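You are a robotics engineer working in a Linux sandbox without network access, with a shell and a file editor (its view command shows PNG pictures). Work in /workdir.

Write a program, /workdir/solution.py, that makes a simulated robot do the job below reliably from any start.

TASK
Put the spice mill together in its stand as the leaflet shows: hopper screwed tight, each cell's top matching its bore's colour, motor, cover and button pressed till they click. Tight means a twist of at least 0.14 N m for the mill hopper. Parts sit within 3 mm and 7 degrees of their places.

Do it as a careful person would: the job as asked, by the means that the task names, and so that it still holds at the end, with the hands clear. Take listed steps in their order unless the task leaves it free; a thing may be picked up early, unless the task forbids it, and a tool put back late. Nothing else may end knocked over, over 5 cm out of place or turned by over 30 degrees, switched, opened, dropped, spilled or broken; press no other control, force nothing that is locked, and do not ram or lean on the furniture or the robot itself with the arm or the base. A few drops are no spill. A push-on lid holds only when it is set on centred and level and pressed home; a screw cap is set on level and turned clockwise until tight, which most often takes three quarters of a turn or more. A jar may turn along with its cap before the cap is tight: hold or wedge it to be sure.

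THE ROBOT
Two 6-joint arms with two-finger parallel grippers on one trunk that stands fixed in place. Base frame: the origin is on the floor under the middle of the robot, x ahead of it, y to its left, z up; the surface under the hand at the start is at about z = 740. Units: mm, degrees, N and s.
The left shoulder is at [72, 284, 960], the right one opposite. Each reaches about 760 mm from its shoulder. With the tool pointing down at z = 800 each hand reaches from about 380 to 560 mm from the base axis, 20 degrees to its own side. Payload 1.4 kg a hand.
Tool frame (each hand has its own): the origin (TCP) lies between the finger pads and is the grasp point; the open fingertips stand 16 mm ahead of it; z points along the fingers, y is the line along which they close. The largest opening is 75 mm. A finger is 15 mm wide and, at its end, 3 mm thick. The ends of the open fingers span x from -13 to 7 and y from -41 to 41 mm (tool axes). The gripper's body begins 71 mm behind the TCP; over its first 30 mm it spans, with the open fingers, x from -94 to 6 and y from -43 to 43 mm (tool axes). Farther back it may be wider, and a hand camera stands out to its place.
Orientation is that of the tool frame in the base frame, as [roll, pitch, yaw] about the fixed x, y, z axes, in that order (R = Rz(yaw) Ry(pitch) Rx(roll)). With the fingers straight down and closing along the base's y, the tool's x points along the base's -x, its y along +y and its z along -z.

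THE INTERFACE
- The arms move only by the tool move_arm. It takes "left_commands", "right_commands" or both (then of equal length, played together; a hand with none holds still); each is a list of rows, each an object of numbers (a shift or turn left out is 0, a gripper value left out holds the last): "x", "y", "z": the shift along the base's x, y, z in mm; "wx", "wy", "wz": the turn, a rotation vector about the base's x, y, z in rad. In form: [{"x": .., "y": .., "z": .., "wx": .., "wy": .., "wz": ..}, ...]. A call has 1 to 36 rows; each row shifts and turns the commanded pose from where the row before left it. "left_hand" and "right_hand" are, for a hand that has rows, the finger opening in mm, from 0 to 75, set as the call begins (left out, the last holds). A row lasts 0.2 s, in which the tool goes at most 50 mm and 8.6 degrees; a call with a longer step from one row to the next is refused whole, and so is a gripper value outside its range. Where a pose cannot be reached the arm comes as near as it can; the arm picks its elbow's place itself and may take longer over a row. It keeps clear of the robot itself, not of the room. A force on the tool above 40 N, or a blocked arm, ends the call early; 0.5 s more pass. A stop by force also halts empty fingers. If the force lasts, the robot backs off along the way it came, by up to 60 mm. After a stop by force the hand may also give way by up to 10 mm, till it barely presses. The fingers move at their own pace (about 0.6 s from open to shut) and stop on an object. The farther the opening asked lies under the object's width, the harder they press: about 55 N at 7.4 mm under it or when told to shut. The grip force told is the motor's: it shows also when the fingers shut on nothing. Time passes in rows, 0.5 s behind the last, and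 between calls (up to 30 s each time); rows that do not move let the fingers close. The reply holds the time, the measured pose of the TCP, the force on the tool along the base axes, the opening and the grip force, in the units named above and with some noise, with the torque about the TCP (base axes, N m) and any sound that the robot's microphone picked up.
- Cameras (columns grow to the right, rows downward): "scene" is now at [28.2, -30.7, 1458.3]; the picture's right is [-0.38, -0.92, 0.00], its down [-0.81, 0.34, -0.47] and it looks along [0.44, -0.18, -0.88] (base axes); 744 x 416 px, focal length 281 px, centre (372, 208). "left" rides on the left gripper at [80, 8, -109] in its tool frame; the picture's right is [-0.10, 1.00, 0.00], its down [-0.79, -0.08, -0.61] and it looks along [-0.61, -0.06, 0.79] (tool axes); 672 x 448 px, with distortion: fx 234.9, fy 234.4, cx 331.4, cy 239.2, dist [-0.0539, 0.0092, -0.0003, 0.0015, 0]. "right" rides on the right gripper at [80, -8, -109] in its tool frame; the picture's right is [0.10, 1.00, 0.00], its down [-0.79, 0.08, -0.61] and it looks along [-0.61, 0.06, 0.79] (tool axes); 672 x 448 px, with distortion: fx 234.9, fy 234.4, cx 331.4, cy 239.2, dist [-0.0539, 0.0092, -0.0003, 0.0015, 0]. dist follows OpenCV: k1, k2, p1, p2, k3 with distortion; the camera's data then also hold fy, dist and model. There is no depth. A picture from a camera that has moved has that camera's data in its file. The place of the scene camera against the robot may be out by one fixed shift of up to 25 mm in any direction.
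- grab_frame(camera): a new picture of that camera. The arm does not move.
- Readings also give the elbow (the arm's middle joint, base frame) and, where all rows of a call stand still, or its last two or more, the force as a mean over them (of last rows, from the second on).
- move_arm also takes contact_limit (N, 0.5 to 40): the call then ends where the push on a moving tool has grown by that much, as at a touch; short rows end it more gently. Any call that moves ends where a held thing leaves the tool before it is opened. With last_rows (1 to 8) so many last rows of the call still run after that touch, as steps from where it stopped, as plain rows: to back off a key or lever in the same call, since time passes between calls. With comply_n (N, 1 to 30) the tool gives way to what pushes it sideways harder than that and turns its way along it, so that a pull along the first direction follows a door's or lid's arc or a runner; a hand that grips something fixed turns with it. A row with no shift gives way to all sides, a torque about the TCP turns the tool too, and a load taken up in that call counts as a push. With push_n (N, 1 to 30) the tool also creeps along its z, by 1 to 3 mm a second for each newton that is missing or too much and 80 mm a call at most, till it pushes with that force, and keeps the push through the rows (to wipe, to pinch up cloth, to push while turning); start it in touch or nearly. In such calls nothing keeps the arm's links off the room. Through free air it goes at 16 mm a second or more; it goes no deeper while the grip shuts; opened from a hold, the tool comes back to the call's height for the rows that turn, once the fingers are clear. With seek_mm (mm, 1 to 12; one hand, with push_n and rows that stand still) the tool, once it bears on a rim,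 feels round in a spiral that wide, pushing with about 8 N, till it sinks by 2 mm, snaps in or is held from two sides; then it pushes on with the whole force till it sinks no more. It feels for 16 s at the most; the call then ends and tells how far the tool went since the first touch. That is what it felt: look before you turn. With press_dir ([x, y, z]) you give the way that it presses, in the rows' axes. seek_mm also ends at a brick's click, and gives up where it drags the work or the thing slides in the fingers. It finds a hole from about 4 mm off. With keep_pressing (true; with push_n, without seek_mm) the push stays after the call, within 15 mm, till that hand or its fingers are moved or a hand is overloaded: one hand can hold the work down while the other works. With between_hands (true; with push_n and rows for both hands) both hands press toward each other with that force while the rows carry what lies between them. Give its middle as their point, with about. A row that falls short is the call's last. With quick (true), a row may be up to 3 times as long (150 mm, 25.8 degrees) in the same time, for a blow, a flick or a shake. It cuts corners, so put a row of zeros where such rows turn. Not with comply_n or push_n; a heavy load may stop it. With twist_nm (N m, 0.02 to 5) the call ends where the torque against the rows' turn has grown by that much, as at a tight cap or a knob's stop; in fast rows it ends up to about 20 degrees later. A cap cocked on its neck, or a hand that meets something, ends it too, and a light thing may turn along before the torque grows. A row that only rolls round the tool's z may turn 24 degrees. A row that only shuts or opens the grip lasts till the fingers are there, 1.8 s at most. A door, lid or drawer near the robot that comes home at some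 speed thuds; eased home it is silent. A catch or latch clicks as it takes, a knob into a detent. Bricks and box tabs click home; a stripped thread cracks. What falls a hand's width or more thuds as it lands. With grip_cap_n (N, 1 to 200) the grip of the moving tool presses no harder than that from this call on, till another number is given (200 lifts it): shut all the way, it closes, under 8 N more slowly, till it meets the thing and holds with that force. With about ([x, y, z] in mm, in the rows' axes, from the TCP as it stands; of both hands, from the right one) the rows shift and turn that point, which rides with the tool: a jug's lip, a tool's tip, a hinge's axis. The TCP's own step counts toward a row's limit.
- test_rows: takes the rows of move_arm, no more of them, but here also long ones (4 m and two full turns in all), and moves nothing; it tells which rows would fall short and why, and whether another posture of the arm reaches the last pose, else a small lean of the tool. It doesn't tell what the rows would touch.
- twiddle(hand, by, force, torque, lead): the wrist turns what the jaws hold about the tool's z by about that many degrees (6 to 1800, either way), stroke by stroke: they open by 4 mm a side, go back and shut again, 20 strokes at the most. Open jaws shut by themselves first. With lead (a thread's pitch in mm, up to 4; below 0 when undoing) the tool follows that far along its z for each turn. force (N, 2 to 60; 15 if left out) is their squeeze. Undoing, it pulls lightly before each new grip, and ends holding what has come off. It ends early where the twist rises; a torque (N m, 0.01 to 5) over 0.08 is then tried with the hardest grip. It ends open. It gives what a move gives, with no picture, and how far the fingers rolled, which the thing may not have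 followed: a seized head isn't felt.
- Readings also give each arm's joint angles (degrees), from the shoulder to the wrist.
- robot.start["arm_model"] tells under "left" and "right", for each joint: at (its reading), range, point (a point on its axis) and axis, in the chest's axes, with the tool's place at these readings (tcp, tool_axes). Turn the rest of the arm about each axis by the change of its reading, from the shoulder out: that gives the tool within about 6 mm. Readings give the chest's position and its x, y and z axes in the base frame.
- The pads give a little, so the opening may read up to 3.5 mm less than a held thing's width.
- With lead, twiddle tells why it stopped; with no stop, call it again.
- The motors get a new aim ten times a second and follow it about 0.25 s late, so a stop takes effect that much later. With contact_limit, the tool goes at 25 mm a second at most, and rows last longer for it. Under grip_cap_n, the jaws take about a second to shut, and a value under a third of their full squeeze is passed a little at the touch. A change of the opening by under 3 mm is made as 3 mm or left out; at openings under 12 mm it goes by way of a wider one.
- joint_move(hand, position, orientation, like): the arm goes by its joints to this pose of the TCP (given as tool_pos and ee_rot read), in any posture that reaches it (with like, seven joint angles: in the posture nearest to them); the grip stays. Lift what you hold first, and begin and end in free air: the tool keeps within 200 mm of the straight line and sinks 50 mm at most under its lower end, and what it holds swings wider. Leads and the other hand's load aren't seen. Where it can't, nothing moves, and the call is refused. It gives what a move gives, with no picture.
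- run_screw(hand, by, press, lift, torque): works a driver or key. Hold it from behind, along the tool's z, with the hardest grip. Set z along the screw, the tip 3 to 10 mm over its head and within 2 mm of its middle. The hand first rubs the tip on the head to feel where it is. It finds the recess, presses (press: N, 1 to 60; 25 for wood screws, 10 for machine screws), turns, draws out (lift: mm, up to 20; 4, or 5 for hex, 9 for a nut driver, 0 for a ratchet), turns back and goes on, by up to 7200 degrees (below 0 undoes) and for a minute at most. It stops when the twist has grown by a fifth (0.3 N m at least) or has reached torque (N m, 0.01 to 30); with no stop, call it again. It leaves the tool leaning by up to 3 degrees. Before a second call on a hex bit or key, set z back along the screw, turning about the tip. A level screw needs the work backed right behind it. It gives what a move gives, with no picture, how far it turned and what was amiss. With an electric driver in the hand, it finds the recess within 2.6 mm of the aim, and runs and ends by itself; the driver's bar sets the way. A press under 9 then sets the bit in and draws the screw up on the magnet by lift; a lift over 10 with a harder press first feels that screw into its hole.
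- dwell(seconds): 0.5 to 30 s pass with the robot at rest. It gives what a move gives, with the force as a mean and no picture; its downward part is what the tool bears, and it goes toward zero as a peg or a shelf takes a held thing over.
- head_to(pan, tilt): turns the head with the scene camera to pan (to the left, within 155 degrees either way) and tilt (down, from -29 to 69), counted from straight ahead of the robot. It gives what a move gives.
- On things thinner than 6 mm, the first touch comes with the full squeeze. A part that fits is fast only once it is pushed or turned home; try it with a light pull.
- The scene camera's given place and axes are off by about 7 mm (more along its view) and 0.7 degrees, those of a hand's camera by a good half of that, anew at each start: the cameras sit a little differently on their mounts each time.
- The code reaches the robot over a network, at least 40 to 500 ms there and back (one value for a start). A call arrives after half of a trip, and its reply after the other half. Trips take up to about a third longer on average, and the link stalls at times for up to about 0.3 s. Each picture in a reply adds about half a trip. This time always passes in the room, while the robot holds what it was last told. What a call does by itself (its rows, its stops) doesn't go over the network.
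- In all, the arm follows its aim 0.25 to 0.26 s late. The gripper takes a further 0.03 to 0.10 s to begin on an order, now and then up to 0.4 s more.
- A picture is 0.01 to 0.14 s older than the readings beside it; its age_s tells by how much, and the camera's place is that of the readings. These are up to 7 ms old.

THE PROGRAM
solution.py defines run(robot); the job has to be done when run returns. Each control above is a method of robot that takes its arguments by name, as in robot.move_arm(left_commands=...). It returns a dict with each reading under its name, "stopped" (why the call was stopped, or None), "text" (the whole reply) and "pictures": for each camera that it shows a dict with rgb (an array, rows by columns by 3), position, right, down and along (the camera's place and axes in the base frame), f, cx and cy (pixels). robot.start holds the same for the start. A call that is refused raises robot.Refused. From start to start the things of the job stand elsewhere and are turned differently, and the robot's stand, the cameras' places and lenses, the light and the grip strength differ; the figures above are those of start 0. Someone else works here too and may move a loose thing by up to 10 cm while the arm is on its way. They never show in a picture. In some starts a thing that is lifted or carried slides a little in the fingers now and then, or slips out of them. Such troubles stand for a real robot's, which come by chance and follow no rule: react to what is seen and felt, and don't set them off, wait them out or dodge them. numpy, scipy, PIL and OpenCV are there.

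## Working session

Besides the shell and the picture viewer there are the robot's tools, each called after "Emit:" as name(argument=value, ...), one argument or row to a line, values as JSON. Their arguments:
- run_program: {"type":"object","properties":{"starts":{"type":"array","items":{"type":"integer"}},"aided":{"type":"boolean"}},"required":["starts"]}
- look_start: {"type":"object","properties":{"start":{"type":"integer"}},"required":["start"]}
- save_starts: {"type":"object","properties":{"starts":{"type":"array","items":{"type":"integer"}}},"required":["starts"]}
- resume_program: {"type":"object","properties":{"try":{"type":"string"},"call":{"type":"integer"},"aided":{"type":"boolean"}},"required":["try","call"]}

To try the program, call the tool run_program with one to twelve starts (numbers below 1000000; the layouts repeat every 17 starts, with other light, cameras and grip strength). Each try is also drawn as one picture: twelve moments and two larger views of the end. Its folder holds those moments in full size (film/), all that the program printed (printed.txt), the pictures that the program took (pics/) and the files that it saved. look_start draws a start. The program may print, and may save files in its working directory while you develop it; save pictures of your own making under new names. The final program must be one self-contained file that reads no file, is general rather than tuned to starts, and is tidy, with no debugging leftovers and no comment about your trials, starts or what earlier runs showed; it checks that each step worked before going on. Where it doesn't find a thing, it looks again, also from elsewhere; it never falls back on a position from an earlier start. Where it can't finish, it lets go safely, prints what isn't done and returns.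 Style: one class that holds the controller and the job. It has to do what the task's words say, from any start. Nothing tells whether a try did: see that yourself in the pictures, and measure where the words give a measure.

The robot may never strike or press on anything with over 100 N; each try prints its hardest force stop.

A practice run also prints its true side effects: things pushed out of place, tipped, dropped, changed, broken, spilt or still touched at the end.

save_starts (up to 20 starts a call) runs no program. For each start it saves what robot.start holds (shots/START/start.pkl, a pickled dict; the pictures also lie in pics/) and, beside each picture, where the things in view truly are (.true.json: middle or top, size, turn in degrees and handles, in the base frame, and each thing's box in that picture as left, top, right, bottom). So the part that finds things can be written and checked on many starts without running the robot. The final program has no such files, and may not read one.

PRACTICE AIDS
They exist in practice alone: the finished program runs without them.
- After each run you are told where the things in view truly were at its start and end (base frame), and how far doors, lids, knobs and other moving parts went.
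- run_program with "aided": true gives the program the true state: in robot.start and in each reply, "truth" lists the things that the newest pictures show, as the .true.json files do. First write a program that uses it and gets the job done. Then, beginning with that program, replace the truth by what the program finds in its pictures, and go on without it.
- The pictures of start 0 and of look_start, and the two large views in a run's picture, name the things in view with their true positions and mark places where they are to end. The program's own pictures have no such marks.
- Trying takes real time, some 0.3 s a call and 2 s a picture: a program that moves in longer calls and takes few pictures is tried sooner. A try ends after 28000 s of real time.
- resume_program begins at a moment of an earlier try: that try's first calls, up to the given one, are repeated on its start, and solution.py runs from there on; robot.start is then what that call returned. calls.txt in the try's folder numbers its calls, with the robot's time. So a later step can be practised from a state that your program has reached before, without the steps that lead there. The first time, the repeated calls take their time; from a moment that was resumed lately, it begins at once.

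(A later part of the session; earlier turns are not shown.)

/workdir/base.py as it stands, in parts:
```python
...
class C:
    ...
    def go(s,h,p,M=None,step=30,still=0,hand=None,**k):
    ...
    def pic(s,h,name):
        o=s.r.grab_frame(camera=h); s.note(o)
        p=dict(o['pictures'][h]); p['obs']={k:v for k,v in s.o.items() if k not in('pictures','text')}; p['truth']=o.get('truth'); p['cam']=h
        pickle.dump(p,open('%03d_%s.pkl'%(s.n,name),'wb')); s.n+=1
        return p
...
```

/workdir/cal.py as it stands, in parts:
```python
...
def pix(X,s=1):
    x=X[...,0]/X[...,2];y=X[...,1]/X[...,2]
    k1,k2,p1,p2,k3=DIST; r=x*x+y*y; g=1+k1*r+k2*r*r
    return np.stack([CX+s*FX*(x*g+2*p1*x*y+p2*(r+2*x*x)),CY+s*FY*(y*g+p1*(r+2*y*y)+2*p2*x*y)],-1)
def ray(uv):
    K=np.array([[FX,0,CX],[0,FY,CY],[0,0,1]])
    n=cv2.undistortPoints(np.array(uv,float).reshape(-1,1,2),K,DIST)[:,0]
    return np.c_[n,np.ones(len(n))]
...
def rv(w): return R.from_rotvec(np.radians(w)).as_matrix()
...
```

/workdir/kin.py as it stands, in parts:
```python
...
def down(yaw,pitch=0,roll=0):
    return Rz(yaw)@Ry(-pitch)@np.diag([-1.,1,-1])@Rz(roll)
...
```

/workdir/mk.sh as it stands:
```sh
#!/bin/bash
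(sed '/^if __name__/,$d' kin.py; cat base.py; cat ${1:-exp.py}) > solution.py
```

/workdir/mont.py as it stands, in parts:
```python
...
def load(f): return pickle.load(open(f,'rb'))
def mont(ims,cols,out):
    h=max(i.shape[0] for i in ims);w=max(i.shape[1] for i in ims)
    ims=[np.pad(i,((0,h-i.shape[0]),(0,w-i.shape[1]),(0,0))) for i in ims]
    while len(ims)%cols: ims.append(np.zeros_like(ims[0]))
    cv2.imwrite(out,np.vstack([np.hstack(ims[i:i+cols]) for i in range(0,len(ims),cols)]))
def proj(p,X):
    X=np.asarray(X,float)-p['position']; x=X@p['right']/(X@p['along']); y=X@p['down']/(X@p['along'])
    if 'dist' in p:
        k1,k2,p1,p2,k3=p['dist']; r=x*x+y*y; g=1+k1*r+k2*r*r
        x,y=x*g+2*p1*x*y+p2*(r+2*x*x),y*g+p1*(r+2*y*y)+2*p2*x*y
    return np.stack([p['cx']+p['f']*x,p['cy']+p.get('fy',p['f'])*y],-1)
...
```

View /workdir/start0/pics/000_scene.png

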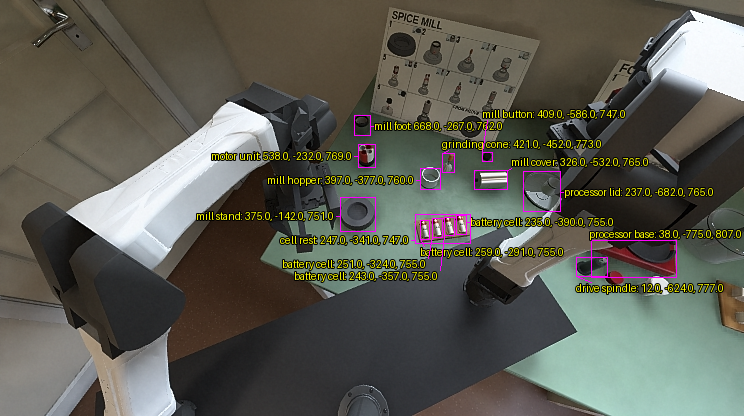

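```bash
cd /workdir && python -c "
import json,glob,numpy as np,pickle
for s in range(17):
    T={}
    for f in glob.glob(f'shots/{s}/pics/*.true.json'):
        d=json.load(open(f))
        L=d if isinstance(d,list) else d.get('things') or d
        for t in L:
            T[(t['name'],tuple(t['centre']))]=t
    print(s,'; '.join('%s(%d,%d|%d)'%(k[0].split()[-1] if k[0]!='motor unit' else 'motor',k[1][0],k[1][1],t['yaw']) for k,t in sorted(T.items()) if k[0]!='battery cell'))
"; ls shots/0/pics; ls tmp runs/*
```

```text
0 rest(247,-341|-104); spindle(12,-624|-135); cone(421,-452|97); button(409,-586|-30); cover(326,-532|-109); foot(668,-267|116); hopper(397,-377|115); stand(375,-142|112); motor(538,-232|-101); base(38,-775|-135); lid(237,-682|135); paddle(103,-576|-120)
1 spindle(450,-433|-90); pusher(450,-569|-90); cone(502,270|55); button(400,147|8); cover(630,190|-82); foot(633,14|-2); hopper(370,-64|130); stand(522,139|-87); motor(559,-66|151); knob(450,-500|180); base(575,-521|-90); paddle(480,-335|-75)
2 rest(457,-114|-86); spindle(450,-433|-90); cone(398,95|-33); button(283,137|-101); cover(599,160|168); foot(489,76|12); hopper(481,167|43); stand(632,31|-50); motor(596,-182|-134); knob(450,-500|180); lid(650,-315|180); paddle(480,-335|-75)
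3 spindle(450,-383|-90); pusher(450,-519|-90); cone(331,270|163); button(497,110|0); cover(354,-65|165); foot(597,-120|-29); hopper(541,228|3); stand(615,106|-17); motor(355,185|57); knob(450,-450|180); base(575,-471|-90); paddle(480,-285|-75)
4 spindle(450,-383|-90); pusher(450,-519|-90); cone(428,331|-102); button(488,301|110); cover(571,-49|-151); foot(640,151|-152); hopper(582,64|133); stand(588,339|92); motor(540,186|100); knob(450,-450|180); base(575,-471|-90); paddle(480,-285|-75)
5 rest(438,34|-105); spindle(500,-433|-90); pusher(500,-569|-90); cone(597,-10|-45); button(490,162|-164); cover(586,-189|92); foot(638,102|137); hopper(308,130|-58); stand(533,283|14); motor(547,66|69); knob(500,-500|180); paddle(530,-335|-75)
6 rest(387,39|-117); spindle(450,-383|-90); cone(630,104|-98); button(509,-184|9); cover(561,11|58); foot(642,315|17); hopper(610,167|13); stand(332,222|-40); motor(540,-78|133); knob(450,-450|180); lid(650,-265|180); paddle(480,-285|-75)
7 rest(463,-76|-70); spindle(450,-483|-90); cone(614,122|110); button(552,-165|-61); cover(646,-241|-22); foot(408,201|124); hopper(579,-54|-105); stand(309,-106|19); motor(588,32|97); paddle(480,-385|-75)
8 spindle(450,-433|-90); pusher(450,-569|-90); cone(617,202|-53); button(305,6|-170); cover(572,-80|105); foot(519,206|144); hopper(567,294|115); stand(363,201|122); motor(556,24|-50); knob(450,-500|180); base(575,-521|-90); paddle(480,-335|-75)
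9 rest(431,15|-120); cone(445,279|75); button(546,-97|-96); cover(499,197|-161); foot(361,164|-70); hopper(676,174|-8); stand(581,42|-18); motor(516,-237|-82); paddle(480,-335|-75)
10 spindle(450,-483|-90); pusher(450,-619|-90); cone(678,6|-16); button(344,-121|76); cover(595,-222|-119); foot(566,154|-81); hopper(569,-117|89); stand(470,41|109); motor(608,11|109); knob(450,-550|180); base(575,-571|-90); paddle(480,-385|-75)
11 spindle(450,-483|-90); pusher(450,-619|-90); cone(532,219|-12); button(445,81|55); cover(589,-238|-77); foot(389,160|-147); hopper(669,163|83); stand(647,-17|89); motor(577,-135|-150); knob(450,-550|180); base(575,-571|-90); paddle(480,-385|-75)
12 rest(481,-158|-77); spindle(450,-483|-90); cone(481,154|94); button(392,150|-117); cover(372,-58|10); foot(529,-4|18); hopper(556,212|-50); stand(641,20|3); motor(629,-143|-161); paddle(480,-385|-75)
13 rest(458,-121|-95); spindle(450,-483|-90); cone(473,157|-72); button(343,47|-1); cover(611,-127|15); foot(582,258|116); hopper(379,196|131); stand(568,47|-78); motor(691,32|151); paddle(480,-385|-75)
14 rest(473,-83|-121); spindle(450,-483|-90); pusher(450,-619|-90); cone(356,-83|-160); button(356,77|-35); cover(619,-238|-145); foot(644,-101|145); hopper(512,82|122); stand(657,84|7); motor(549,194|1); knob(450,-550|180); paddle(480,-385|-75)
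15 rest(480,-13|-91); spindle(450,-483|-90); cone(404,-98|178); button(427,-277|-108); cover(633,-220|-24); foot(358,119|-8); hopper(613,186|139); stand(599,17|24); motor(484,-195|114); knob(450,-550|180); lid(650,-365|180); paddle(480,-385|-75)
16 rest(386,-91|-61); spindle(450,-483|-90); cone(564,186|-58); button(667,0|-96); cover(658,152|-11); foot(593,-15|179); hopper(551,78|-129); stand(390,84|-112); motor(663,-134|-47); paddle(480,-385|-75)
000_left.json
000_left.png
000_left.true.json
000_right.json
000_right.png
000_right.true.json
000_scene.json
000_scene.png
000_scene.true.json
runs/002_start2:
pics

runs/003_start2:
calls.txt
film
film.png
pics
printed.txt
solution.py

runs/004_start4:
000_scene.pkl
001_mill_stand.pkl
002_mill_stand.pkl
003_mill_stand.pkl
004_mill_button.pkl
005_mill_button.pkl
006_mill_button.pkl
007_grinding_cone.pkl
008_grinding_cone.pkl
009_grinding_cone.pkl
010_motor_unit.pkl
011_motor_unit.pkl
012_motor_unit.pkl
013_mill_foot.pkl
014_mill_foot.pkl
015_mill_foot.pkl
016_mill_hopper.pkl
017_mill_hopper.pkl
018_mill_hopper.pkl
019_mill_cover.pkl
020_mill_cover.pkl
021_mill_cover.pkl
022_battery_cell1.pkl
023_battery_cell1.pkl
024_battery_cell1.pkl
025_leaf.pkl
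026_leaf.pkl
027_leaf.pkl
028_leaf.pkl
029_leaf.pkl
030_leaf.pkl
031_leaf.pkl
032_leaf.pkl
calls.txt
film
film.png
pics
printed.txt
solution.py

runs/005_start4:
000_a.pkl
001_b.pkl
002_c.pkl
003_a.pkl
004_b.pkl
005_c.pkl
006_a.pkl
007_b.pkl
008_c.pkl
009_a.pkl
010_b.pkl
011_c.pkl
012_a.pkl
013_b.pkl
014_c.pkl
015_a.pkl
016_b.pkl
017_c.pkl
calls.txt
film
film.png
pics
printed.txt
solution.py

runs/006_start6:
000_scene.pkl
001_gap75.pkl
002_gap75.pkl
003_gap55.pkl
004_gap55.pkl
005_gap35.pkl
006_gap35.pkl
007_gap15.pkl
008_gap15.pkl
009_gap0.pkl
010_gap0.pkl
011_above.pkl
012_at.pkl
013_shut.pkl
014_lifted.pkl
015_moved.pkl
016_down.pkl
017_end.pkl
calls.txt
film
film.png
pics
printed.txt
solution.py

tmp:
a.png
a.py
b.png
c.png
d.png
fing.pkl
hleft.png
hright.png
l.png
sc0.png
sc1.png
sc2.png
shape.pkl
t.py
t2.py
```

```bash
cd /workdir && cat shots/0/pics/000_scene.true.json | head -c 2500; echo; cat runs/006_start6/printed.txt | head -40; python -c "
from mont import *
ims=[load(f)['rgb'][::-1,::-1,::-1] for f in sorted(glob.glob('runs/004_start4/*leaf.pkl'))[2:6]]
mont(ims,2,'tmp/a.png')"
```

```text
{"time_s": 0.0, "things": [{"name": "mill stand", "centre": [375.0, -142.0, 751.0], "size": [100.0, 100.0, 22.0], "yaw": 112.0, "tilt": 0, "foot_top_z": [740.0, 762.0], "box": [340, 197, 375, 231]}, {"name": "mill foot", "centre": [668.0, -267.0, 762.0], "size": [51.0, 51.0, 44.0], "yaw": 116.0, "tilt": 0, "foot_top_z": [740.0, 784.0], "box": [354, 115, 370, 135]}, {"name": "grinding cone", "centre": [421.0, -452.0, 773.0], "size": [30.0, 30.0, 66.0], "yaw": 97.0, "tilt": 0, "foot_top_z": [740.0, 806.0], "box": [442, 153, 454, 172]}, {"name": "battery cell", "centre": [259.0, -291.0, 755.0], "size": [14.0, 14.0, 50.0], "yaw": -104.0, "tilt": 90, "foot_top_z": [748.0, 762.0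], "box": [420, 220, 429, 239]}, {"name": "battery cell", "centre": [251.0, -324.0, 755.0], "size": [14.0, 14.0, 50.0], "yaw": -104.0, "tilt": 90, "foot_top_z": [748.0, 762.0], "box": [432, 218, 442, 237]}, {"name": "battery cell", "centre": [243.0, -357.0, 755.0], "size": [14.0, 14.0, 50.0], "yaw": -104.0, "tilt": 90, "foot_top_z": [748.0, 762.0], "box": [444, 217, 454, 235]}, {"name": "battery cell", "centre": [235.0, -390.0, 755.0], "size": [14.0, 14.0, 50.0], "yaw": -104.0, "tilt": 90, "foot_top_z": [748.0, 762.0], "box": [456, 215, 466, 234]}, {"name": "mill hopper", "centre": [397.0, -377.0, 760.0], "size": [50.0, 50.0, 40.0], "yaw": 115.0, "tilt": 0, "foot_top_z": [740.0, 780.0], "box": [420, 168, 440, 189]}, {"name": "motor unit", "centre": [538.0, -232.0, 769.0], "size": [49.0, 49.0, 58.0], "yaw": -101.0, "tilt": 0, "foot_top_z": [740.0, 798.0], "box": [358, 144, 375, 167]}, {"name": "mill cover", "centre": [326.0, -532.0, 765.0], "size": [51.0, 51.0, 82.0], "yaw": -109.0, "tilt": 90, "foot_top_z": [740.0, 791.0], "box": [474, 170, 507, 189]}, {"name": "mill button", "centre": [409.0, -586.0, 747.0], "size": [24.0, 24.0, 14.0], "yaw": -30.0, "tilt": 0, "foot_top_z": [740.0, 754.0], "box": [482, 152, 492, 161]}, {"name": "whipping paddle", "centre": [103.0, -576.0, 769.0], "size": [94.0, 34.0, 58.0], "yaw": -120.0, "tilt": 0, "foot_top_z": [740.0, 798.0]}, {"name": "drive spindle", "centre": [12.0, -624.0, 777.0], "size": [35.0, 35.0, 75.0], "yaw": -135.0, "tilt": 0, "foot_top_z": [740.0, 815.0], "box": [576, 257, 607, 276]}, {"name": "processor lid", "centre": [237.0, -682.0, 765.0], "size": [131.0, 131.0, 50.0], "yaw": 135.0, "tilt": 0, "foot_top_z": [740.0, 790.0], "box": [523, 171, 560, 211]}, {"name": "processor base", "centre": [38.0, -775.0, 807.0], "size":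 [208.0, 140.0, 1
2.0 right cmd [ 250. -300.  950.] [180.   0. 180.] -> [247.8, -301.7, 950.7] [-179.9, -0.2, 179.8] F [0.4, 0.0, 0.6] T [-0.01, 0.03, -0.02] gap 75.0 0.0 None {}
4.6 left cmd [280. 150. 830.] [180.   0. 180.] -> [279.9, 148.3, 830.0] [-179.7, -0.1, 179.7] F [-0.4, -0.3, 0.6] T [-0.05, 0.02, -0.01] gap 75.0 0.0 None {}
17.3 left cmd [332. 258. 810.] [180.   0. 180.] -> [330.2, 258.0, 811.1] [179.9, -0.2, -179.5] F [-0.9, -0.1, -0.3] T [0.01, 0.06, 0.01] gap 40.0 0.1 None {}
19.9 left cmd [332. 258. 766.] [180.   0. 180.] -> [332.9, 257.4, 768.1] [179.8, -0.2, -179.9] F [0.2, 0.6, 1.2] T [0.02, -0.04, 0.03] gap 40.0 0.0 None {}
22.3 left cmd [332. 258. 766.] [180.   0. 180.] -> [332.6, 257.1, 768.2] [179.9, -0.2, -179.8] F [0.0, -0.7, 4.7] T [0.15, -0.01, 0.01] gap 22.7 52.8 None {}
24.1 left  -> [332.6, 257.1, 768.2] [179.9, -0.2, -179.8] F [1.1, -1.3, 4.6] T [0.14, -0.04, 0.01] gap 22.7 53.0 None {}
26.5 left cmd [332. 258. 810.] [180.   0. 180.] -> [334.7, 257.9, 808.1] [179.7, 0.3, -179.8] F [1.3, 0.0, -4.5] T [0.11, 0.01, 0.05] gap 22.2 52.7 None {}
28.3 left  -> [334.9, 257.9, 808.2] [179.7, 0.3, -179.8] F [0.8, 0.1, -5.2] T [0.1, 0.01, 0.02] gap 22.2 53.0 None {}
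30.9 left cmd [302. 158. 810.] [180.   0. 180.] -> [304.6, 158.4, 808.4] [179.7, 0.6, 179.8] F [-0.6, 0.4, -3.3] T [0.1, 0.01, -0.01] gap 22.2 52.5 None {}
33.7 left cmd [302. 158. 762.] [180.   0. 180.] -> [303.1, 158.6, 767.4] [179.4, 0.0, 179.9] F [2.2, -1.3, 22.9] T [0.28, -0.24, 0.0] gap 22.2 53.1 None {}
35.7 left cmd [302. 158. 762.] [180.   0. 180.] -> [302.0, 159.2, 763.4] [179.5, 0.0, 179.9] F [0.8, 1.0, 9.0] T [-0.2, -0.07, 0.08] gap 40.0 0.1 None {}
37.3 left cmd [302. 158. 860.] [180.   0. 180.] -> [302.7, 158.0, 857.8] [179.6, 0.2, 179.6] F [0.4, -0.2, -0.6] T [-0.03, 0.01, -0.02] gap 40.3 0.0 None {}
```

View /workdir/tmp/a.png

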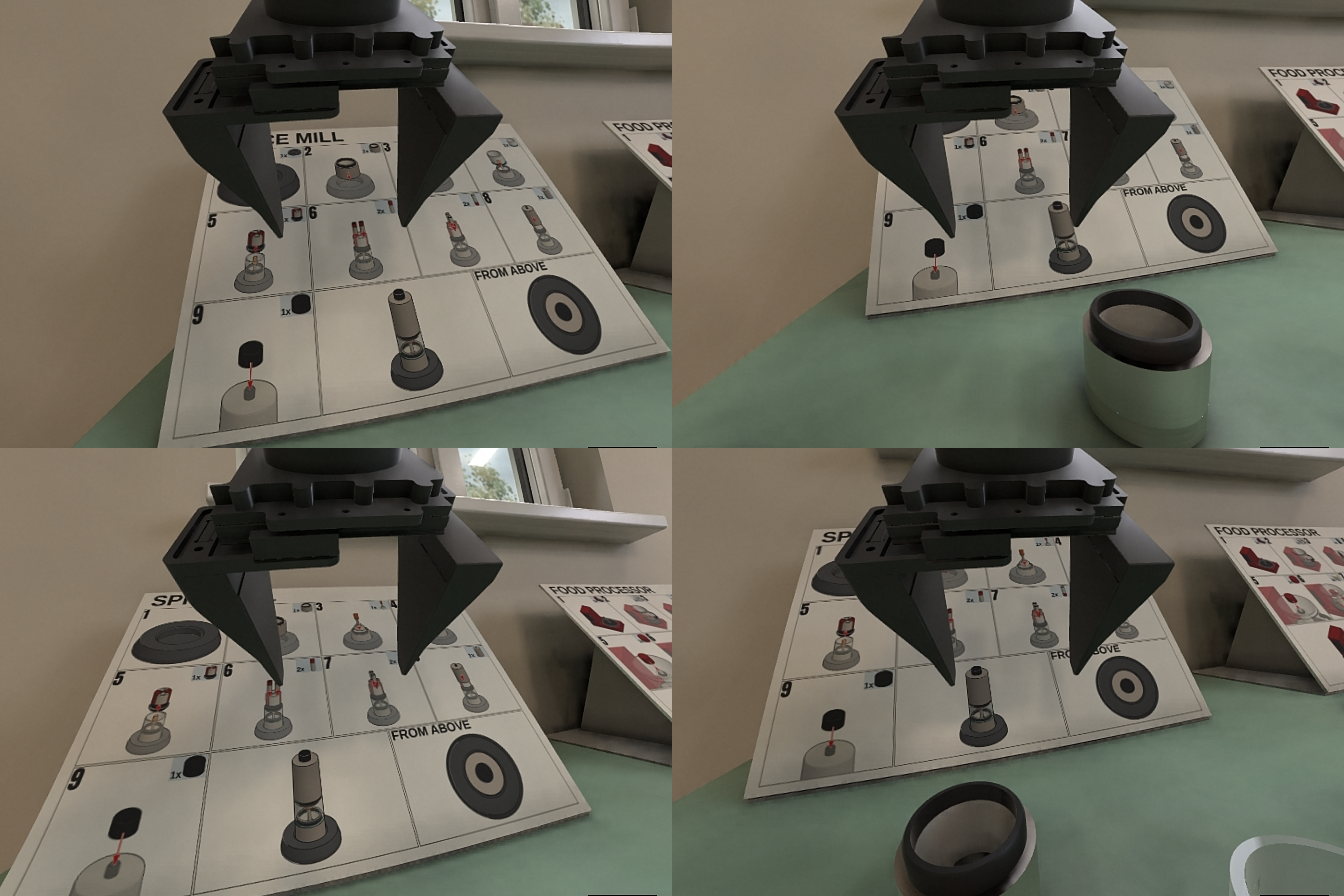

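```bash
cd /workdir && cat > exp.py <<'E'
def run(robot):
    c=C(robot); h='left'
    c.go('right',[250,-330,950],down(0))
    p=np.array([400,60,850.]); M=down(-35,0)
    c.go(h,p,M,still=8); c.pic(h,'a')
    log=[]
    for ax,nm in ((np.array([.57,.82,0]),'tan'),(np.array([.82,-.57,0]),'rad'),(np.array([0,0,1.]),'z')):
        for k,sg in enumerate([1]*6+[-1]*9+[1]*3):
            p=p+ax*sg
            c.go(h,p,M,still=3)
            print('   ',nm,'err',np.array(c.o[h+'_tool_pos'])-p,c.o[h+'_joint angles'])
            if k in(2,5,8,11,14,17): c.pic(h,nm)
    print(c.o['text'])
    c.go('right',[380,-130,880],down(0,0),still=3)
    for i,(q,M) in enumerate((([330,60,900],down(-90,45)),([400,30,870],down(-100,55)),([450,40,930],down(-110,45)))):
        c.go(h,q,M,still=5); c.pic(h,'grip')
    c.go('right',[380,-130,880],down(60,0),still=3); c.pic(h,'grip')
    c.go(h,[330,100,900],down(-90,55),still=5); c.pic(h,'grip')
    c.go('right',[380,-130,880],down(-60,0),still=3); c.pic(h,'grip')
    c.pic('scene','s')
E
./mk.sh
```

```text
(no output)
```

Emit:
run_program(
  starts=[10],
  aided=true,
)

```text
start 10: the program ran to its end; ended at 118 s after 89 calls; force stops 0; side effects: none; picture: runs/007_start10/film.png
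truly, at the start (base frame, mm): mill stand middle [470.0, 41.0, 751.0], turned 109.0 degrees; mill foot middle [566.0, 154.0, 762.0], turned -81.0 degrees; grinding cone middle [678.0, 6.0, 773.0], turned -16.0 degrees; battery cell middle [446.0, -65.0, 755.0], turned -85.0 degrees; battery cell middle [449.0, -98.0, 755.0], turned -85.0 degrees; battery cell middle [452.0, -132.0, 755.0], turned -85.0 degrees; battery cell middle [454.0, -166.0, 755.0], turned -85.0 degrees; mill hopper middle [569.0, -117.0, 760.0], turned 89.0 degrees; motor unit middle [608.0, 11.0, 769.0], turned 109.0 degrees; mill cover middle [595.0, -222.0, 765.0], turned -119.0 degrees; mill button middle [344.0, -121.0, 747.0], turned 76.0 degrees; drive spindle middle [450.0, -483.0, 777.0], turned -90.0 degrees; food pusher middle [450.0, -619.0, 767.0], turned -90.0 degrees; paddle knob middle [450.0, -550.0, 748.0], turned 180.0 degrees; whipping paddle middle [480.0, -385.0, 769.0], turned -75.0 degrees; processor base middle [575.0, -571.0, 807.0], turned -90.0 degrees
truly, at the end (base frame, mm): mill stand middle [470.0, 41.0, 751.0], turned 109.0 degrees; mill foot middle [566.0, 154.0, 762.0], turned -81.0 degrees; grinding cone middle [678.0, 6.0, 773.0], turned -16.0 degrees; battery cell middle [446.0, -65.0, 755.0], turned -85.0 degrees; battery cell middle [449.0, -98.0, 755.0], turned -85.0 degrees; battery cell middle [452.0, -132.0, 755.0], turned -85.0 degrees; battery cell middle [454.0, -166.0, 755.0], turned -85.0 degrees; mill hopper middle [569.0, -117.0, 760.0], turned 89.0 degrees; motor unit middle [608.0, 11.0, 769.0], turned 109.0 degrees; mill cover middle [595.0, -222.0, 765.0], turned -119.0 degrees; mill button middle [344.0, -121.0, 747.0], turned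 76.0 degrees; cell rest middle [450.0, -115.0, 747.0], turned -85.0 degrees; whipping paddle middle [480.0, -385.0, 769.0], turned -75.0 degrees; drive spindle middle [450.0, -483.0, 777.0], turned -90.0 degrees; processor lid middle [650.0, -365.0, 765.0], turned 180.0 degrees; paddle knob middle [450.0, -550.0, 748.0], turned 180.0 degrees
0.0 None {}
    z err [-1.   0.  -0.6] [35.2, 46.7, 0.0, 69.3, 63.8, 89.9, 0.4]
91.8 left cmd [400.  60. 849.] [180.   0. 145.] -> [399.9, 59.1, 848.7] [-179.9, 0.3, 145.2] F [-1.0, 0.5, -0.7] T [-0.01, 0.02, 0.01] gap 74.9 0.2 None {}
    z err [-0.1 -0.9 -0.3] [35.2, 46.7, 0.0, 68.9, 64.1, 89.9, 0.4]
93.3 left cmd [400.  60. 850.] [180.   0. 145.] -> [400.1, 59.5, 849.4] [-179.9, 0.3, 145.2] F [-1.2, 0.6, -0.7] T [0.03, -0.01, -0.02] gap 74.9 0.1 None {}
    z err [ 0.1 -0.5 -0.6] [35.2, 46.7, 0.0, 68.7, 64.2, 89.9, 0.4]
time_s: 93.3
left_tool_pos: [400.1, 59.5, 849.4]
left_ee_rot: [-179.9, 0.3, 145.2]
left_ft_force: [-1.2, 0.6, -0.7]
left_mean force: [-0.95, 0.46, -0.39]
left_torque: [0.03, -0.01, -0.02]
left_finger_gap: 74.9
left_grip_force: 0.1
left_joint angles: [35.2, 46.7, 0.0, 68.7, 64.2, 89.9, 0.4]
left_elbow: [233.1, 178.0, 1141.1]
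right_tool_pos: [249.2, -330.7, 950.4]
right_ee_rot: [-179.9, -0.1, -179.9]
right_ft_force: [0.7, -0.4, -0.3]
right_mean force: [-0.19, 0.12, 0.0]
right_torque: [0.01, -0.03, 0.06]
right_finger_gap: 74.9
right_grip_force: 0.0
right_joint angles: [-7.4, -7.6, 0.0, 118.4, 69.3, 90.1, -7.5]
right_elbow: [45.0, -298.0, 1222.1]
left joints allow a turn about the tool's z of: [120.0, -120.0]
chest position: [-0.0, 0.2, 960.0]
chest axes: [[1.0, 0.0, 0.0], [0.0, 1.0, 0.0], [0.0, 0.0, 1.0]]
head pan, tilt: [-10.6, 53.1]
96.7 right cmd [ 380. -130.  880.] [180.   0. 180.] -> [380.2, -128.1, 881.9] [179.6, 0.1, -179.8] F [-1.9, 0.0, -0.4] T [0.03, 0.02, 0.01] gap 74.9 0.0 None {}
100.6 left cmd [330.  60. 900.] [-180.   45.   90.] -> [330.4, 60.7, 899.2] [-179.8, 44.6, 90.5] F [1.5, -1.1, -0.6] T [0.0, 0.03, 0.0] gap 74.9 0.1 None {}
103.2 left cmd [400.  30. 870.] [180.  55.  80.] -> [400.8, 30.7, 868.0] [-179.9, 54.8, 80.3] F [-1.7, -0.5, 0.2] T [-0.01, 0.0, -0.01] gap 74.9 0.1 None {}
105.9 left cmd [450.  40. 930.] [180.  45.  70.] -> [449.5, 38.4, 930.4] [-179.8, 45.3, 70.5] F [-2.4, 0.9, -1.5] T [-0.03, 0.01, 0.01] gap 74.9 0.0 None {}
109.3 right cmd [ 380. -130.  880.] [-180.    0. -120.] -> [379.4, -130.2, 878.8] [179.9, -0.2, -120.5] F [-0.2, -0.5, -0.2] T [-0.01, -0.01, -0.02] gap 74.9 0.0 None {}
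112.3 left cmd [330. 100. 900.] [-180.   55.   90.] -> [330.3, 100.6, 899.0] [179.8, 54.7, 89.8] F [0.1, -0.9, 0.0] T [0.04, -0.04, -0.01] gap 74.9 0.0 None {}
117.6 right cmd [ 380. -130.  880.] [180.   0. 120.] -> [380.3, -129.8, 879.2] [-179.5, 0.0, 120.5] F [-0.4, -0.4, -0.5] T [-0.01, -0.01, 0.02] gap 74.9 0.1 None {}
```

```bash
cd /workdir && grep err runs/007_start10/printed.txt; python -c "
from mont import *
fs=sorted(glob.glob('runs/007_start10/*grip.pkl'))
ims=[cv2.convertScaleAbs(load(f)['rgb'][::-1,::-1,::-1],alpha=1.5) for f in fs]+[load(glob.glob('runs/007_start10/*_s.pkl')[0])['rgb'][:,:672,::-1]]
mont(ims,2,'tmp/a.png')"
```

```text
    tan err [-0.3 -1.6  1.6] [35.1, 47.2, 0.0, 67.4, 65.5, 89.8, 0.8]
    tan err [-0.  -1.2  1.5] [35.0, 47.2, 0.0, 67.5, 65.5, 89.8, 0.6]
    tan err [-1.7 -1.2 -0.8] [35.0, 47.0, 0.0, 68.4, 64.8, 89.8, 0.4]
    tan err [-2.  -1.6 -0.8] [34.9, 47.0, 0.0, 68.4, 64.8, 89.8, 0.3]
    tan err [-1.7 -0.9 -0.9] [34.7, 47.0, 0.0, 68.4, 64.8, 89.8, 0.1]
    tan err [-1.3 -0.7 -0.8] [34.5, 47.0, 0.0, 68.4, 64.8, 89.8, -0.1]
    tan err [-1.2 -0.4 -0.8] [34.6, 46.9, 0.0, 68.5, 64.8, 89.8, -0.1]
    tan err [-1.3 -0.4 -1. ] [34.7, 46.9, 0.0, 68.5, 64.7, 89.8, -0.1]
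    tan err [-1.   0.  -1.1] [34.8, 46.9, 0.0, 68.5, 64.7, 89.8, -0.1]
    tan err [-0.6  0.6 -1. ] [34.9, 46.9, 0.0, 68.5, 64.7, 89.8, 0.0]
    tan err [-1.4  0.7 -1.2] [35.1, 46.8, 0.0, 68.8, 64.6, 89.8, 0.0]
    tan err [-1.1  1.  -1.2] [35.2, 46.8, 0.0, 68.8, 64.6, 89.8, 0.0]
    tan err [-1.6  0.4 -0.8] [35.3, 46.8, 0.0, 68.7, 64.6, 89.8, 0.2]
    tan err [-1.4  0.3 -0.9] [35.5, 46.8, 0.0, 68.7, 64.6, 89.8, 0.3]
    tan err [-0.6  0.5 -0.7] [35.5, 46.8, 0.0, 68.6, 64.6, 89.8, 0.4]
    tan err [-1.  -0.3 -0.5] [35.5, 46.8, 0.0, 68.6, 64.6, 89.8, 0.4]
    tan err [-1.1 -0.8 -0.5] [35.4, 46.8, 0.0, 68.6, 64.6, 89.8, 0.4]
    tan err [-0.9 -0.6 -0.3] [35.3, 46.8, 0.0, 68.6, 64.6, 89.8, 0.4]
    rad err [-0.1 -1.   0.9] [35.3, 46.9, 0.0, 68.1, 64.7, 89.8, 0.4]
    rad err [-0.9 -0.6  0.9] [35.3, 46.9, 0.0, 68.1, 64.7, 89.8, 0.4]
    rad err [-0.8 -0.6  0.9] [35.2, 47.2, 0.0, 67.4, 65.0, 89.8, 0.4]
    rad err [-0.3 -1.1  1.6] [35.3, 47.5, 0.0, 66.8, 65.2, 89.8, 0.4]
    rad err [ 0.2 -1.7  1.1] [35.3, 47.9, 0.0, 66.1, 65.4, 89.8, 0.4]
    rad err [-0.2 -1.3  0.9] [35.3, 48.1, 0.0, 65.9, 65.5, 89.8, 0.4]
    rad err [ 0.7 -1.8  0.9] [35.3, 48.1, 0.0, 65.9, 65.5, 89.8, 0.4]
    rad err [-0.5 -0.8 -0.8] [35.2, 48.0, 0.0, 66.6, 65.4, 89.8, 0.4]
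    rad err [-1.1 -0.8 -0.9] [35.3, 47.7, 0.0, 67.1, 65.2, 89.8, 0.4]
    rad err [-1.1 -0.3 -1.2] [35.3, 47.4, 0.0, 67.6, 65.1, 89.8, 0.4]
    rad err [-1.4 -0.1 -0.3] [35.2, 47.1, 0.0, 68.1, 65.0, 89.9, 0.4]
    rad err [-1.6 -0.1 -0.5] [35.2, 46.8, 0.0, 68.7, 64.7, 89.9, 0.4]
    rad err [-1.2 -0.3 -0.8] [35.2, 46.7, 0.0, 68.9, 64.6, 89.9, 0.4]
    rad err [-1.6  0.4 -0.8] [35.2, 46.3, 0.0, 69.6, 64.3, 89.9, 0.4]
    rad err [-1.   0.2 -0.6] [35.2, 46.1, 0.0, 69.9, 64.1, 89.9, 0.4]
    rad err [-2.   0.8 -0.6] [35.2, 46.1, 0.0, 70.0, 64.1, 89.9, 0.4]
    rad err [-1.4  0.5  0.4] [35.2, 46.2, 0.0, 69.5, 64.2, 89.9, 0.4]
    rad err [-0.6  0.1  0.7] [35.2, 46.3, 0.0, 69.1, 64.2, 89.9, 0.4]
    z err [-0.5  0.1  0.2] [35.2, 46.3, 0.0, 69.0, 64.3, 89.9, 0.4]
    z err [ 0.  -0.7  0.5] [35.2, 46.4, 0.0, 68.5, 64.6, 89.9, 0.4]
    z err [ 0.5 -0.9  0.8] [35.2, 46.4, 0.0, 68.2, 64.9, 89.9, 0.4]
    z err [ 0.3 -0.9  0.1] [35.2, 46.4, 0.0, 68.2, 64.9, 89.9, 0.4]
    z err [ 0.1 -0.6 -0.1] [35.2, 46.4, 0.0, 68.0, 65.3, 89.9, 0.4]
    z err [ 0.2 -0.8  0. ] [35.2, 46.4, 0.0, 67.8, 65.4, 89.9, 0.4]
    z err [-0.3 -0.3  0.3] [35.2, 46.4, 0.0, 68.0, 65.4, 89.9, 0.4]
    z err [-0.4  0.1  0.8] [35.2, 46.4, 0.0, 68.1, 65.3, 89.9, 0.4]
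    z err [-0.9 -0.4  0.6] [35.2, 46.4, 0.0, 68.3, 65.1, 89.9, 0.4]
    z err [-1.  -0.4  1.6] [35.2, 46.4, 0.0, 68.3, 65.1, 89.9, 0.4]
    z err [-0.5 -0.2  1.5] [35.2, 46.5, 0.0, 68.3, 64.9, 89.9, 0.4]
    z err [-0.2  0.1  1.2] [35.1, 46.7, 0.0, 68.4, 64.7, 89.9, 0.4]
    z err [-0.9 -0.2  0.8] [35.2, 46.7, 0.0, 68.8, 64.4, 89.9, 0.4]
    z err [-0.6 -0.6  1.3] [35.2, 46.7, 0.0, 68.8, 64.3, 89.9, 0.4]
    z err [-1.3  0.1 -0.1] [35.2, 46.7, 0.0, 69.3, 63.8, 89.9, 0.4]
    z err [-1.   0.  -0.6] [35.2, 46.7, 0.0, 69.3, 63.8, 89.9, 0.4]
    z err [-0.1 -0.9 -0.3] [35.2, 46.7, 0.0, 68.9, 64.1, 89.9, 0.4]
    z err [ 0.1 -0.5 -0.6] [35.2, 46.7, 0.0, 68.7, 64.2, 89.9, 0.4]
```

View /workdir/tmp/a.png

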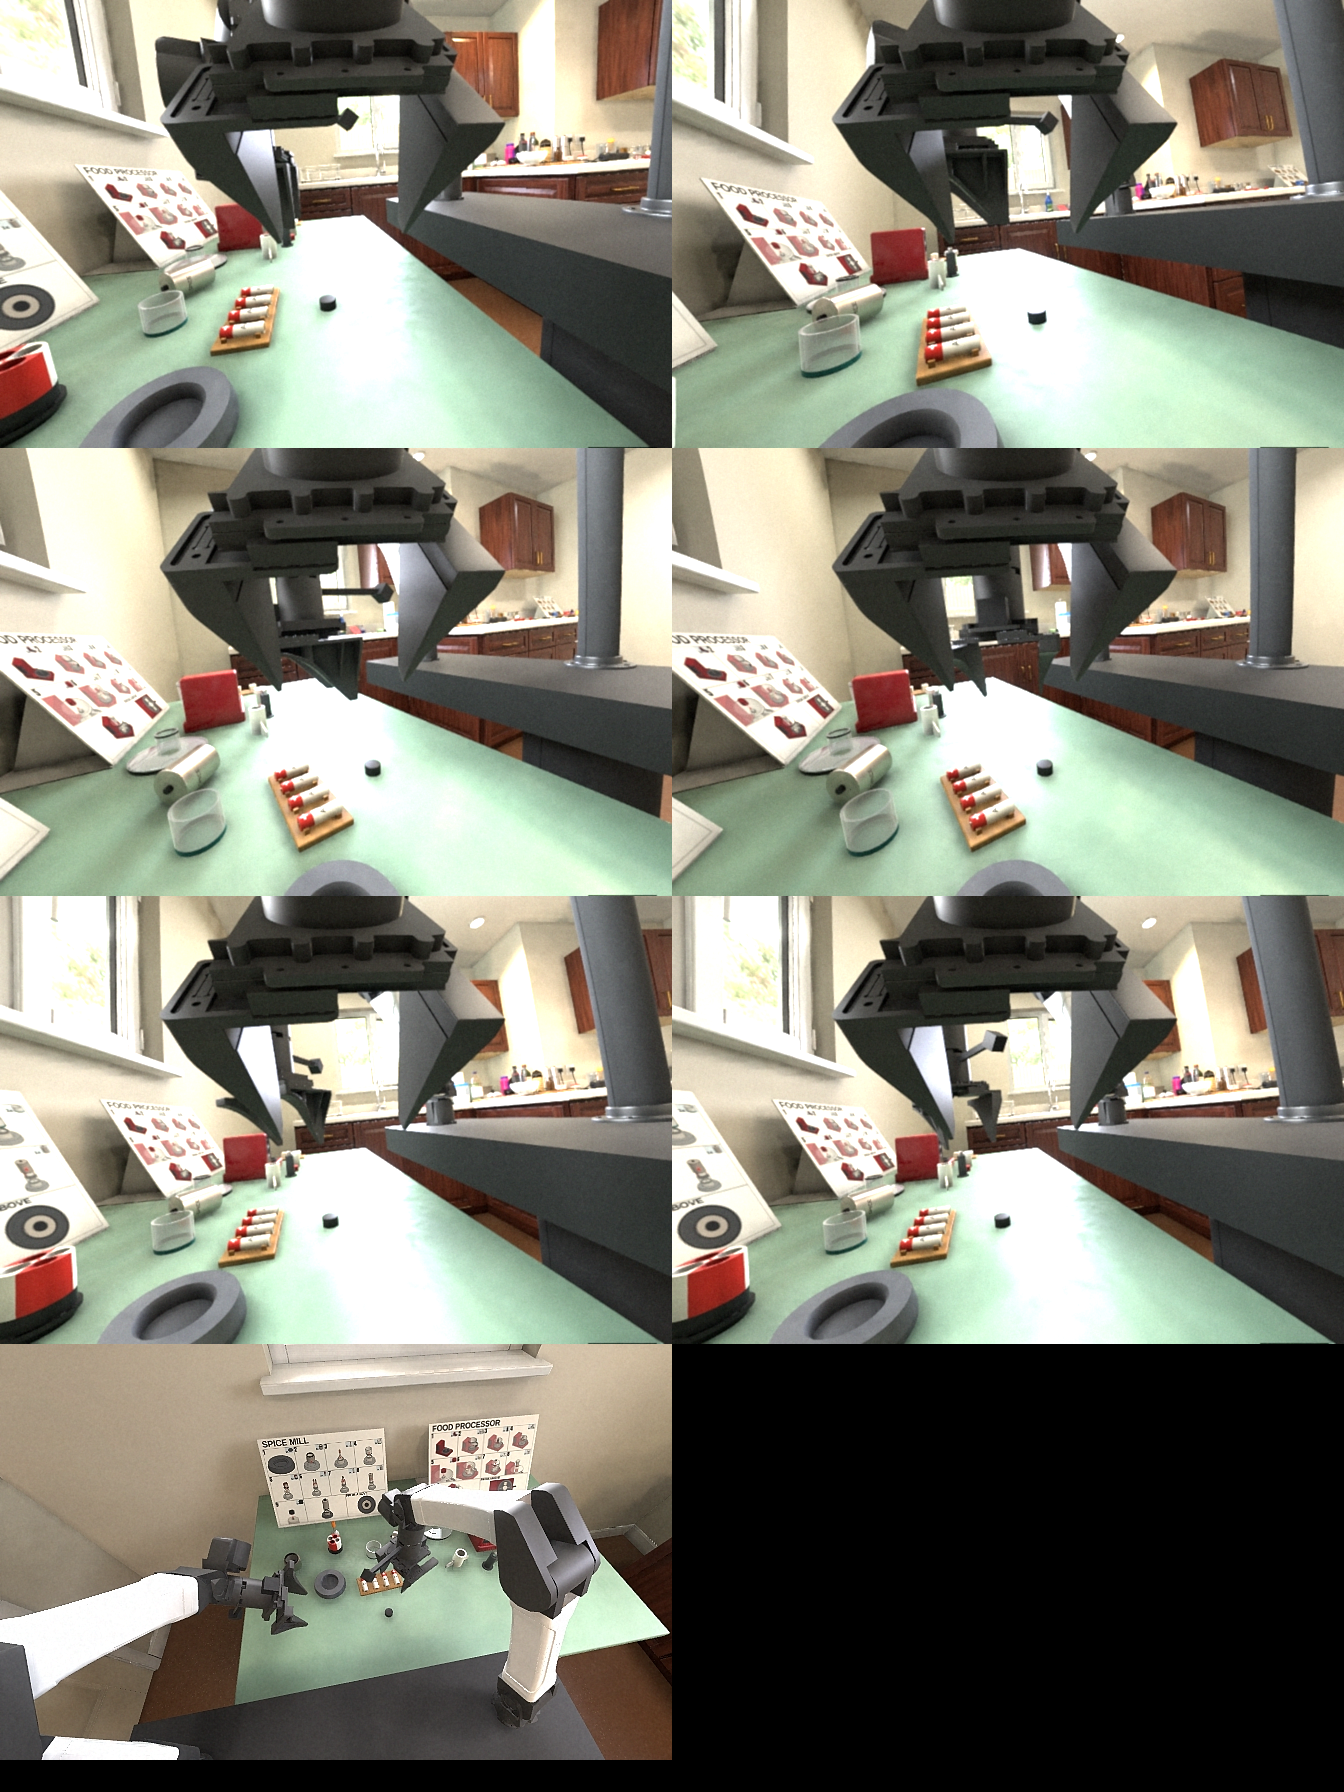

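```bash
cd /workdir && cat > tmp/b.py <<'E'
import sys; sys.path.insert(0,'.')
from cal import *
from scipy.optimize import least_squares
fs=sorted(glob.glob('runs/007_start10/0*.pkl'))[:19]
P=[load(f) for f in fs]
g=[cv2.cvtColor(p['rgb'],cv2.COLOR_RGB2GRAY) for p in P]
m=np.zeros_like(g[0]); m[20:200]=255
m[:,:]&=255
pts=cv2.goodFeaturesToTrack(g[1],150,.02,6,mask=m)
def cam(p): return p['position'],R.from_matrix(np.c_[p['right'],p['down'],p['along']]).as_matrix()
e,M=cam(P[1]); d=ray(pts[:,0])@M.T; X=e+d*((755-e[2])/d[:,2])[:,None]
ok=(d[:,2]<-.1)&(X[:,0]<700); pts=pts[ok]; X=X[ok]; print(len(X))
for i,p in enumerate(P):
    q,st,_=cv2.calcOpticalFlowPyrLK(g[1],g[i],pts,None,winSize=(15,15)); e,M=cam(p)
    o=least_squares(lambda x:np.r_[(pix((X-e-x[:3])@(rv(x[3:])@M))-q[:,0]).ravel()/.1,x[3:]/.1],np.zeros(6),loss='cauchy')
    print(fs[i][-12:],e-cam(P[1])[0],o.x,np.median(abs(o.fun))*.1)
cv2.imwrite('tmp/a.png',P[1]['rgb'][::-1,::-1,::-1])
E
python tmp/b.py
```

```text
16
10/000_a.pkl [-0.5 -2.3  2.2] [ 0.37  1.72  0.49 -0.33  0.01  0.04] 2.1749861854847836
/001_tan.pkl [0. 0. 0.] [ 0. -0. -0.  0.  0.  0.] 2.7222493201861653e-06
/002_tan.pkl [ 1.9  3.  -0.3] [-0.61 -0.19 -0.13 -0.01  0.    0.03] 3.5593180533824125
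/003_tan.pkl [ 0.7  1.6 -0.2] [-0.47 -0.14  0.07 -0.02  0.    0.07] 2.1993254775598245
/004_tan.pkl [-0.7  0.2 -0.7] [-0.99  1.33 -0.19 -0.03 -0.36  0.1 ] 0.8214101073770905
/005_tan.pkl [-2.3 -2.7  0. ] [ 0.82  3.72  2.4  -0.03  0.05 -0.55] 3.6551519581159084
/006_tan.pkl [-1.2 -1.4  0.1] [-0.81 -0.53  0.53 -0.    0.01  0.03] 4.352786671240665
/007_rad.pkl [ 1.  -2.8  1.1] [ 1.18  0.08 -0.3  -0.01 -0.06  0.12] 1.9625879723643607
/008_rad.pkl [ 3.9 -4.9  0.8] [ 0.58  0.66  0.11 -0.   -0.   -0.02] 11.9016367345954
/009_rad.pkl [ 1.  -3.2 -0.5] [ 0.6   0.97 -0.17 -0.1   0.01  0.21] 0.44031016906427567
/010_rad.pkl [-1.4 -0.8  0.3] [-0.89 -0.98  1.4   0.04  0.   -0.17] 1.561634913081889
/011_rad.pkl [-3.7  0.8  0. ] [-0.13  1.33  0.54  0.   -0.03 -0.86] 0.9862228585403727
/012_rad.pkl [-1.3 -0.5  0.7] [ 0.37  0.02  0.5   0.   -0.02 -0.18] 1.0701595937828756
10/013_z.pkl [-0.4 -1.2  3.6] [ 1.29 -0.52 -0.87  0.01  0.01  0.52] 0.3225350788048047
10/014_z.pkl [-0.3 -1.   5.7] [ 0.62 -0.6   0.16 -0.    0.04  0.2 ] 1.3323189875011394
10/015_z.pkl [-1.6 -1.   3.9] [ 0.42  1.65 -0.41 -0.14 -0.13  0.01] 1.0274597143921937
10/016_z.pkl [-0.7 -0.6  1.1] [ 0.67 -0.12  0.57 -0.04 -0.    0.13] 0.18212354842444256
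10/017_z.pkl [-1.6 -0.7 -2.8] [-0.79 -0.09  1.01 -0.01  0.01 -0.06] 4.040722039805701
10/018_z.pkl [-0.7 -1.1 -0.5] [ 0.15  0.17  0.13 -0.01  0.    0.02] 4.685816029461307
```

View /workdir/tmp/a.png

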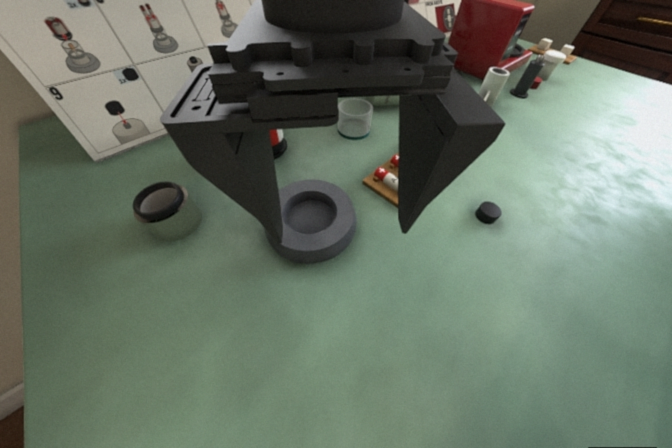

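```bash
cd /workdir && python - <<'E'
s=open('tmp/b.py').read()
s=s.replace("m[20:200]=255\nm[:,:]&=255","m[:260]=255; m[:240,150:425][:, :]=255; m[:130,130:520]=0; m[:250,235:292]=0; m[:180,160:292]=0; m[:245,390:430]=0; m[:200,390:512]=0; m=m[::-1,::-1].copy()")
s=s.replace("X[:,0]<700","X[:,0]<900").replace("pts=cv2.goodFeaturesToTrack(g[1],150,.02,6","pts=cv2.goodFeaturesToTrack(g[1],150,.03,6")
open('tmp/b.py','w').write(s)
E
python tmp/b.py
```

```text
44
10/000_a.pkl [-0.5 -2.3  2.2] [ 0.72  0.62  0.55 -0.02 -0.2   0.18] 0.12723687902644087
/001_tan.pkl [0. 0. 0.] [ 0. -0.  0.  0.  0.  0.] 1.2001614095424884e-05
/002_tan.pkl [ 1.9  3.  -0.3] [-0.38  0.05  0.9   0.02 -0.02 -0.02] 0.1413595681136144
/003_tan.pkl [ 0.7  1.6 -0.2] [0.69 1.49 0.52 0.01 0.01 0.25] 0.06092972609880576
/004_tan.pkl [-0.7  0.2 -0.7] [0.88 1.27 0.92 0.03 0.06 0.23] 0.05206128427329304
/005_tan.pkl [-2.3 -2.7  0. ] [ 1.04  1.13 -0.01  0.01 -0.04  0.23] 0.07259276893967126
/006_tan.pkl [-1.2 -1.4  0.1] [-0.05 -0.04 -0.1  -0.01 -0.07 -0.06] 0.10574209756532582
/007_rad.pkl [ 1.  -2.8  1.1] [ 0.13 -0.15 -0.25 -0.06 -0.19 -0.04] 0.10505987291367092
/008_rad.pkl [ 3.9 -4.9  0.8] [ 0.06 -0.22 -0.42 -0.04 -0.28 -0.04] 0.13529894540371856
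/009_rad.pkl [ 1.  -3.2 -0.5] [ 0.51  0.1  -0.25 -0.02 -0.07  0.03] 0.0642533473018716
/010_rad.pkl [-1.4 -0.8  0.3] [ 0.05 -0.19  0.32  0.02 -0.01 -0.01] 0.09817397388673044
/011_rad.pkl [-3.7  0.8  0. ] [ 0.22  0.03  0.47  0.05  0.07 -0.02] 0.09884681699725206
/012_rad.pkl [-1.3 -0.5  0.7] [-0.05 -0.03  0.17 -0.07 -0.18 -0.06] 0.06493298821641247
10/013_z.pkl [-0.4 -1.2  3.6] [-0.3  -0.22 -0.29 -0.06 -0.3  -0.03] 0.14226825645914687
10/014_z.pkl [-0.3 -1.   5.7] [-0.52 -0.35 -0.27 -0.04 -0.32  0.  ] 0.15657526056392612
10/015_z.pkl [-1.6 -1.   3.9] [ 0.18  0.34 -0.03 -0.02 -0.2   0.04] 0.11930547400845626
10/016_z.pkl [-0.7 -0.6  1.1] [-0.1  -0.15  0.48 -0.03 -0.15 -0.02] 0.08641510512762807
10/017_z.pkl [-1.6 -0.7 -2.8] [0.77 0.34 1.33 0.03 0.05 0.06] 0.13368320073948325
10/018_z.pkl [-0.7 -1.1 -0.5] [ 0.23  0.05  0.2  -0.02 -0.13  0.03] 0.16570416069606608
```

```bash
cd /workdir && python -c "
from mont import *
ims=[]
for f in sorted(glob.glob('runs/004_start4/0*.pkl'))[1:25]:
    p=load(f); n=f.split('/')[-1][4:-4].replace('_',' ').rstrip('1')
    ts=[t for t in p['truth'] if t['name']==n]
    if not ts: continue
    u=proj(p,ts[min(1,len(ts)-1)]['centre']).astype(int); a=np.pad(p['rgb'],((100,100),(100,100),(0,0)))[u[1]+15:u[1]+185,u[0]+15:u[0]+185][::-1,::-1,::-1]
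    ims.append(cv2.resize((255*(a/255.)**.75).astype(np.uint8),None,fx=1.6,fy=1.6,interpolation=cv2.INTER_CUBIC))
mont(ims,6,'tmp/a.png')"
```

```text
Traceback (most recent call last):
  File "<string>", line 9, in <module>
    ims.append(cv2.resize((255*(a/255.)**.75).astype(np.uint8),None,fx=1.6,fy=1.6,interpolation=cv2.INTER_CUBIC))
               ~~~~~~~~~~^^^^^^^^^^^^^^^^^^^^^^^^^^^^^^^^^^^^^^^^^^^^^^^^^^^^^^^^^^^^^^^^^^^^^^^^^^^^^^^^^^^^^^^
cv2.error: OpenCV(4.12.0) /io/opencv/modules/imgproc/src/resize.cpp:4208: error: (-215:Assertion failed) !ssize.empty() in function 'resize'
```

View /workdir/tmp/a.png

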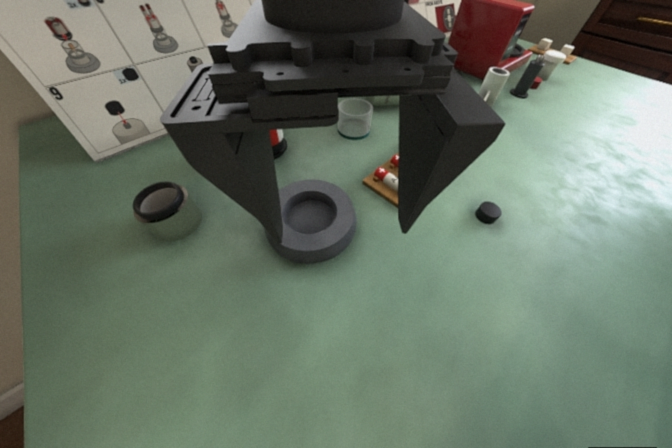

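```bash
cd /workdir && python -c "
from mont import *
ims=[]
for f in sorted(glob.glob('runs/004_start4/0*.pkl'))[1:25]:
    p=load(f); n=f.split('/')[-1][4:-4].replace('_',' ').rstrip('1')
    ts=[t for t in p['truth'] if t['name']==n]
    if not ts: continue
    u=np.clip(proj(p,ts[min(1,len(ts)-1)]['centre']).astype(int),0,[671,447]); a=np.pad(p['rgb'],((100,100),(100,100),(0,0)))[u[1]+15:u[1]+185,u[0]+15:u[0]+185][::-1,::-1,::-1]
    ims.append(cv2.resize((255*(a/255.)**.75).astype(np.uint8),None,fx=1.6,fy=1.6,interpolation=cv2.INTER_CUBIC))
mont(ims,6,'tmp/a.png')"
```

```text
(no output)
```

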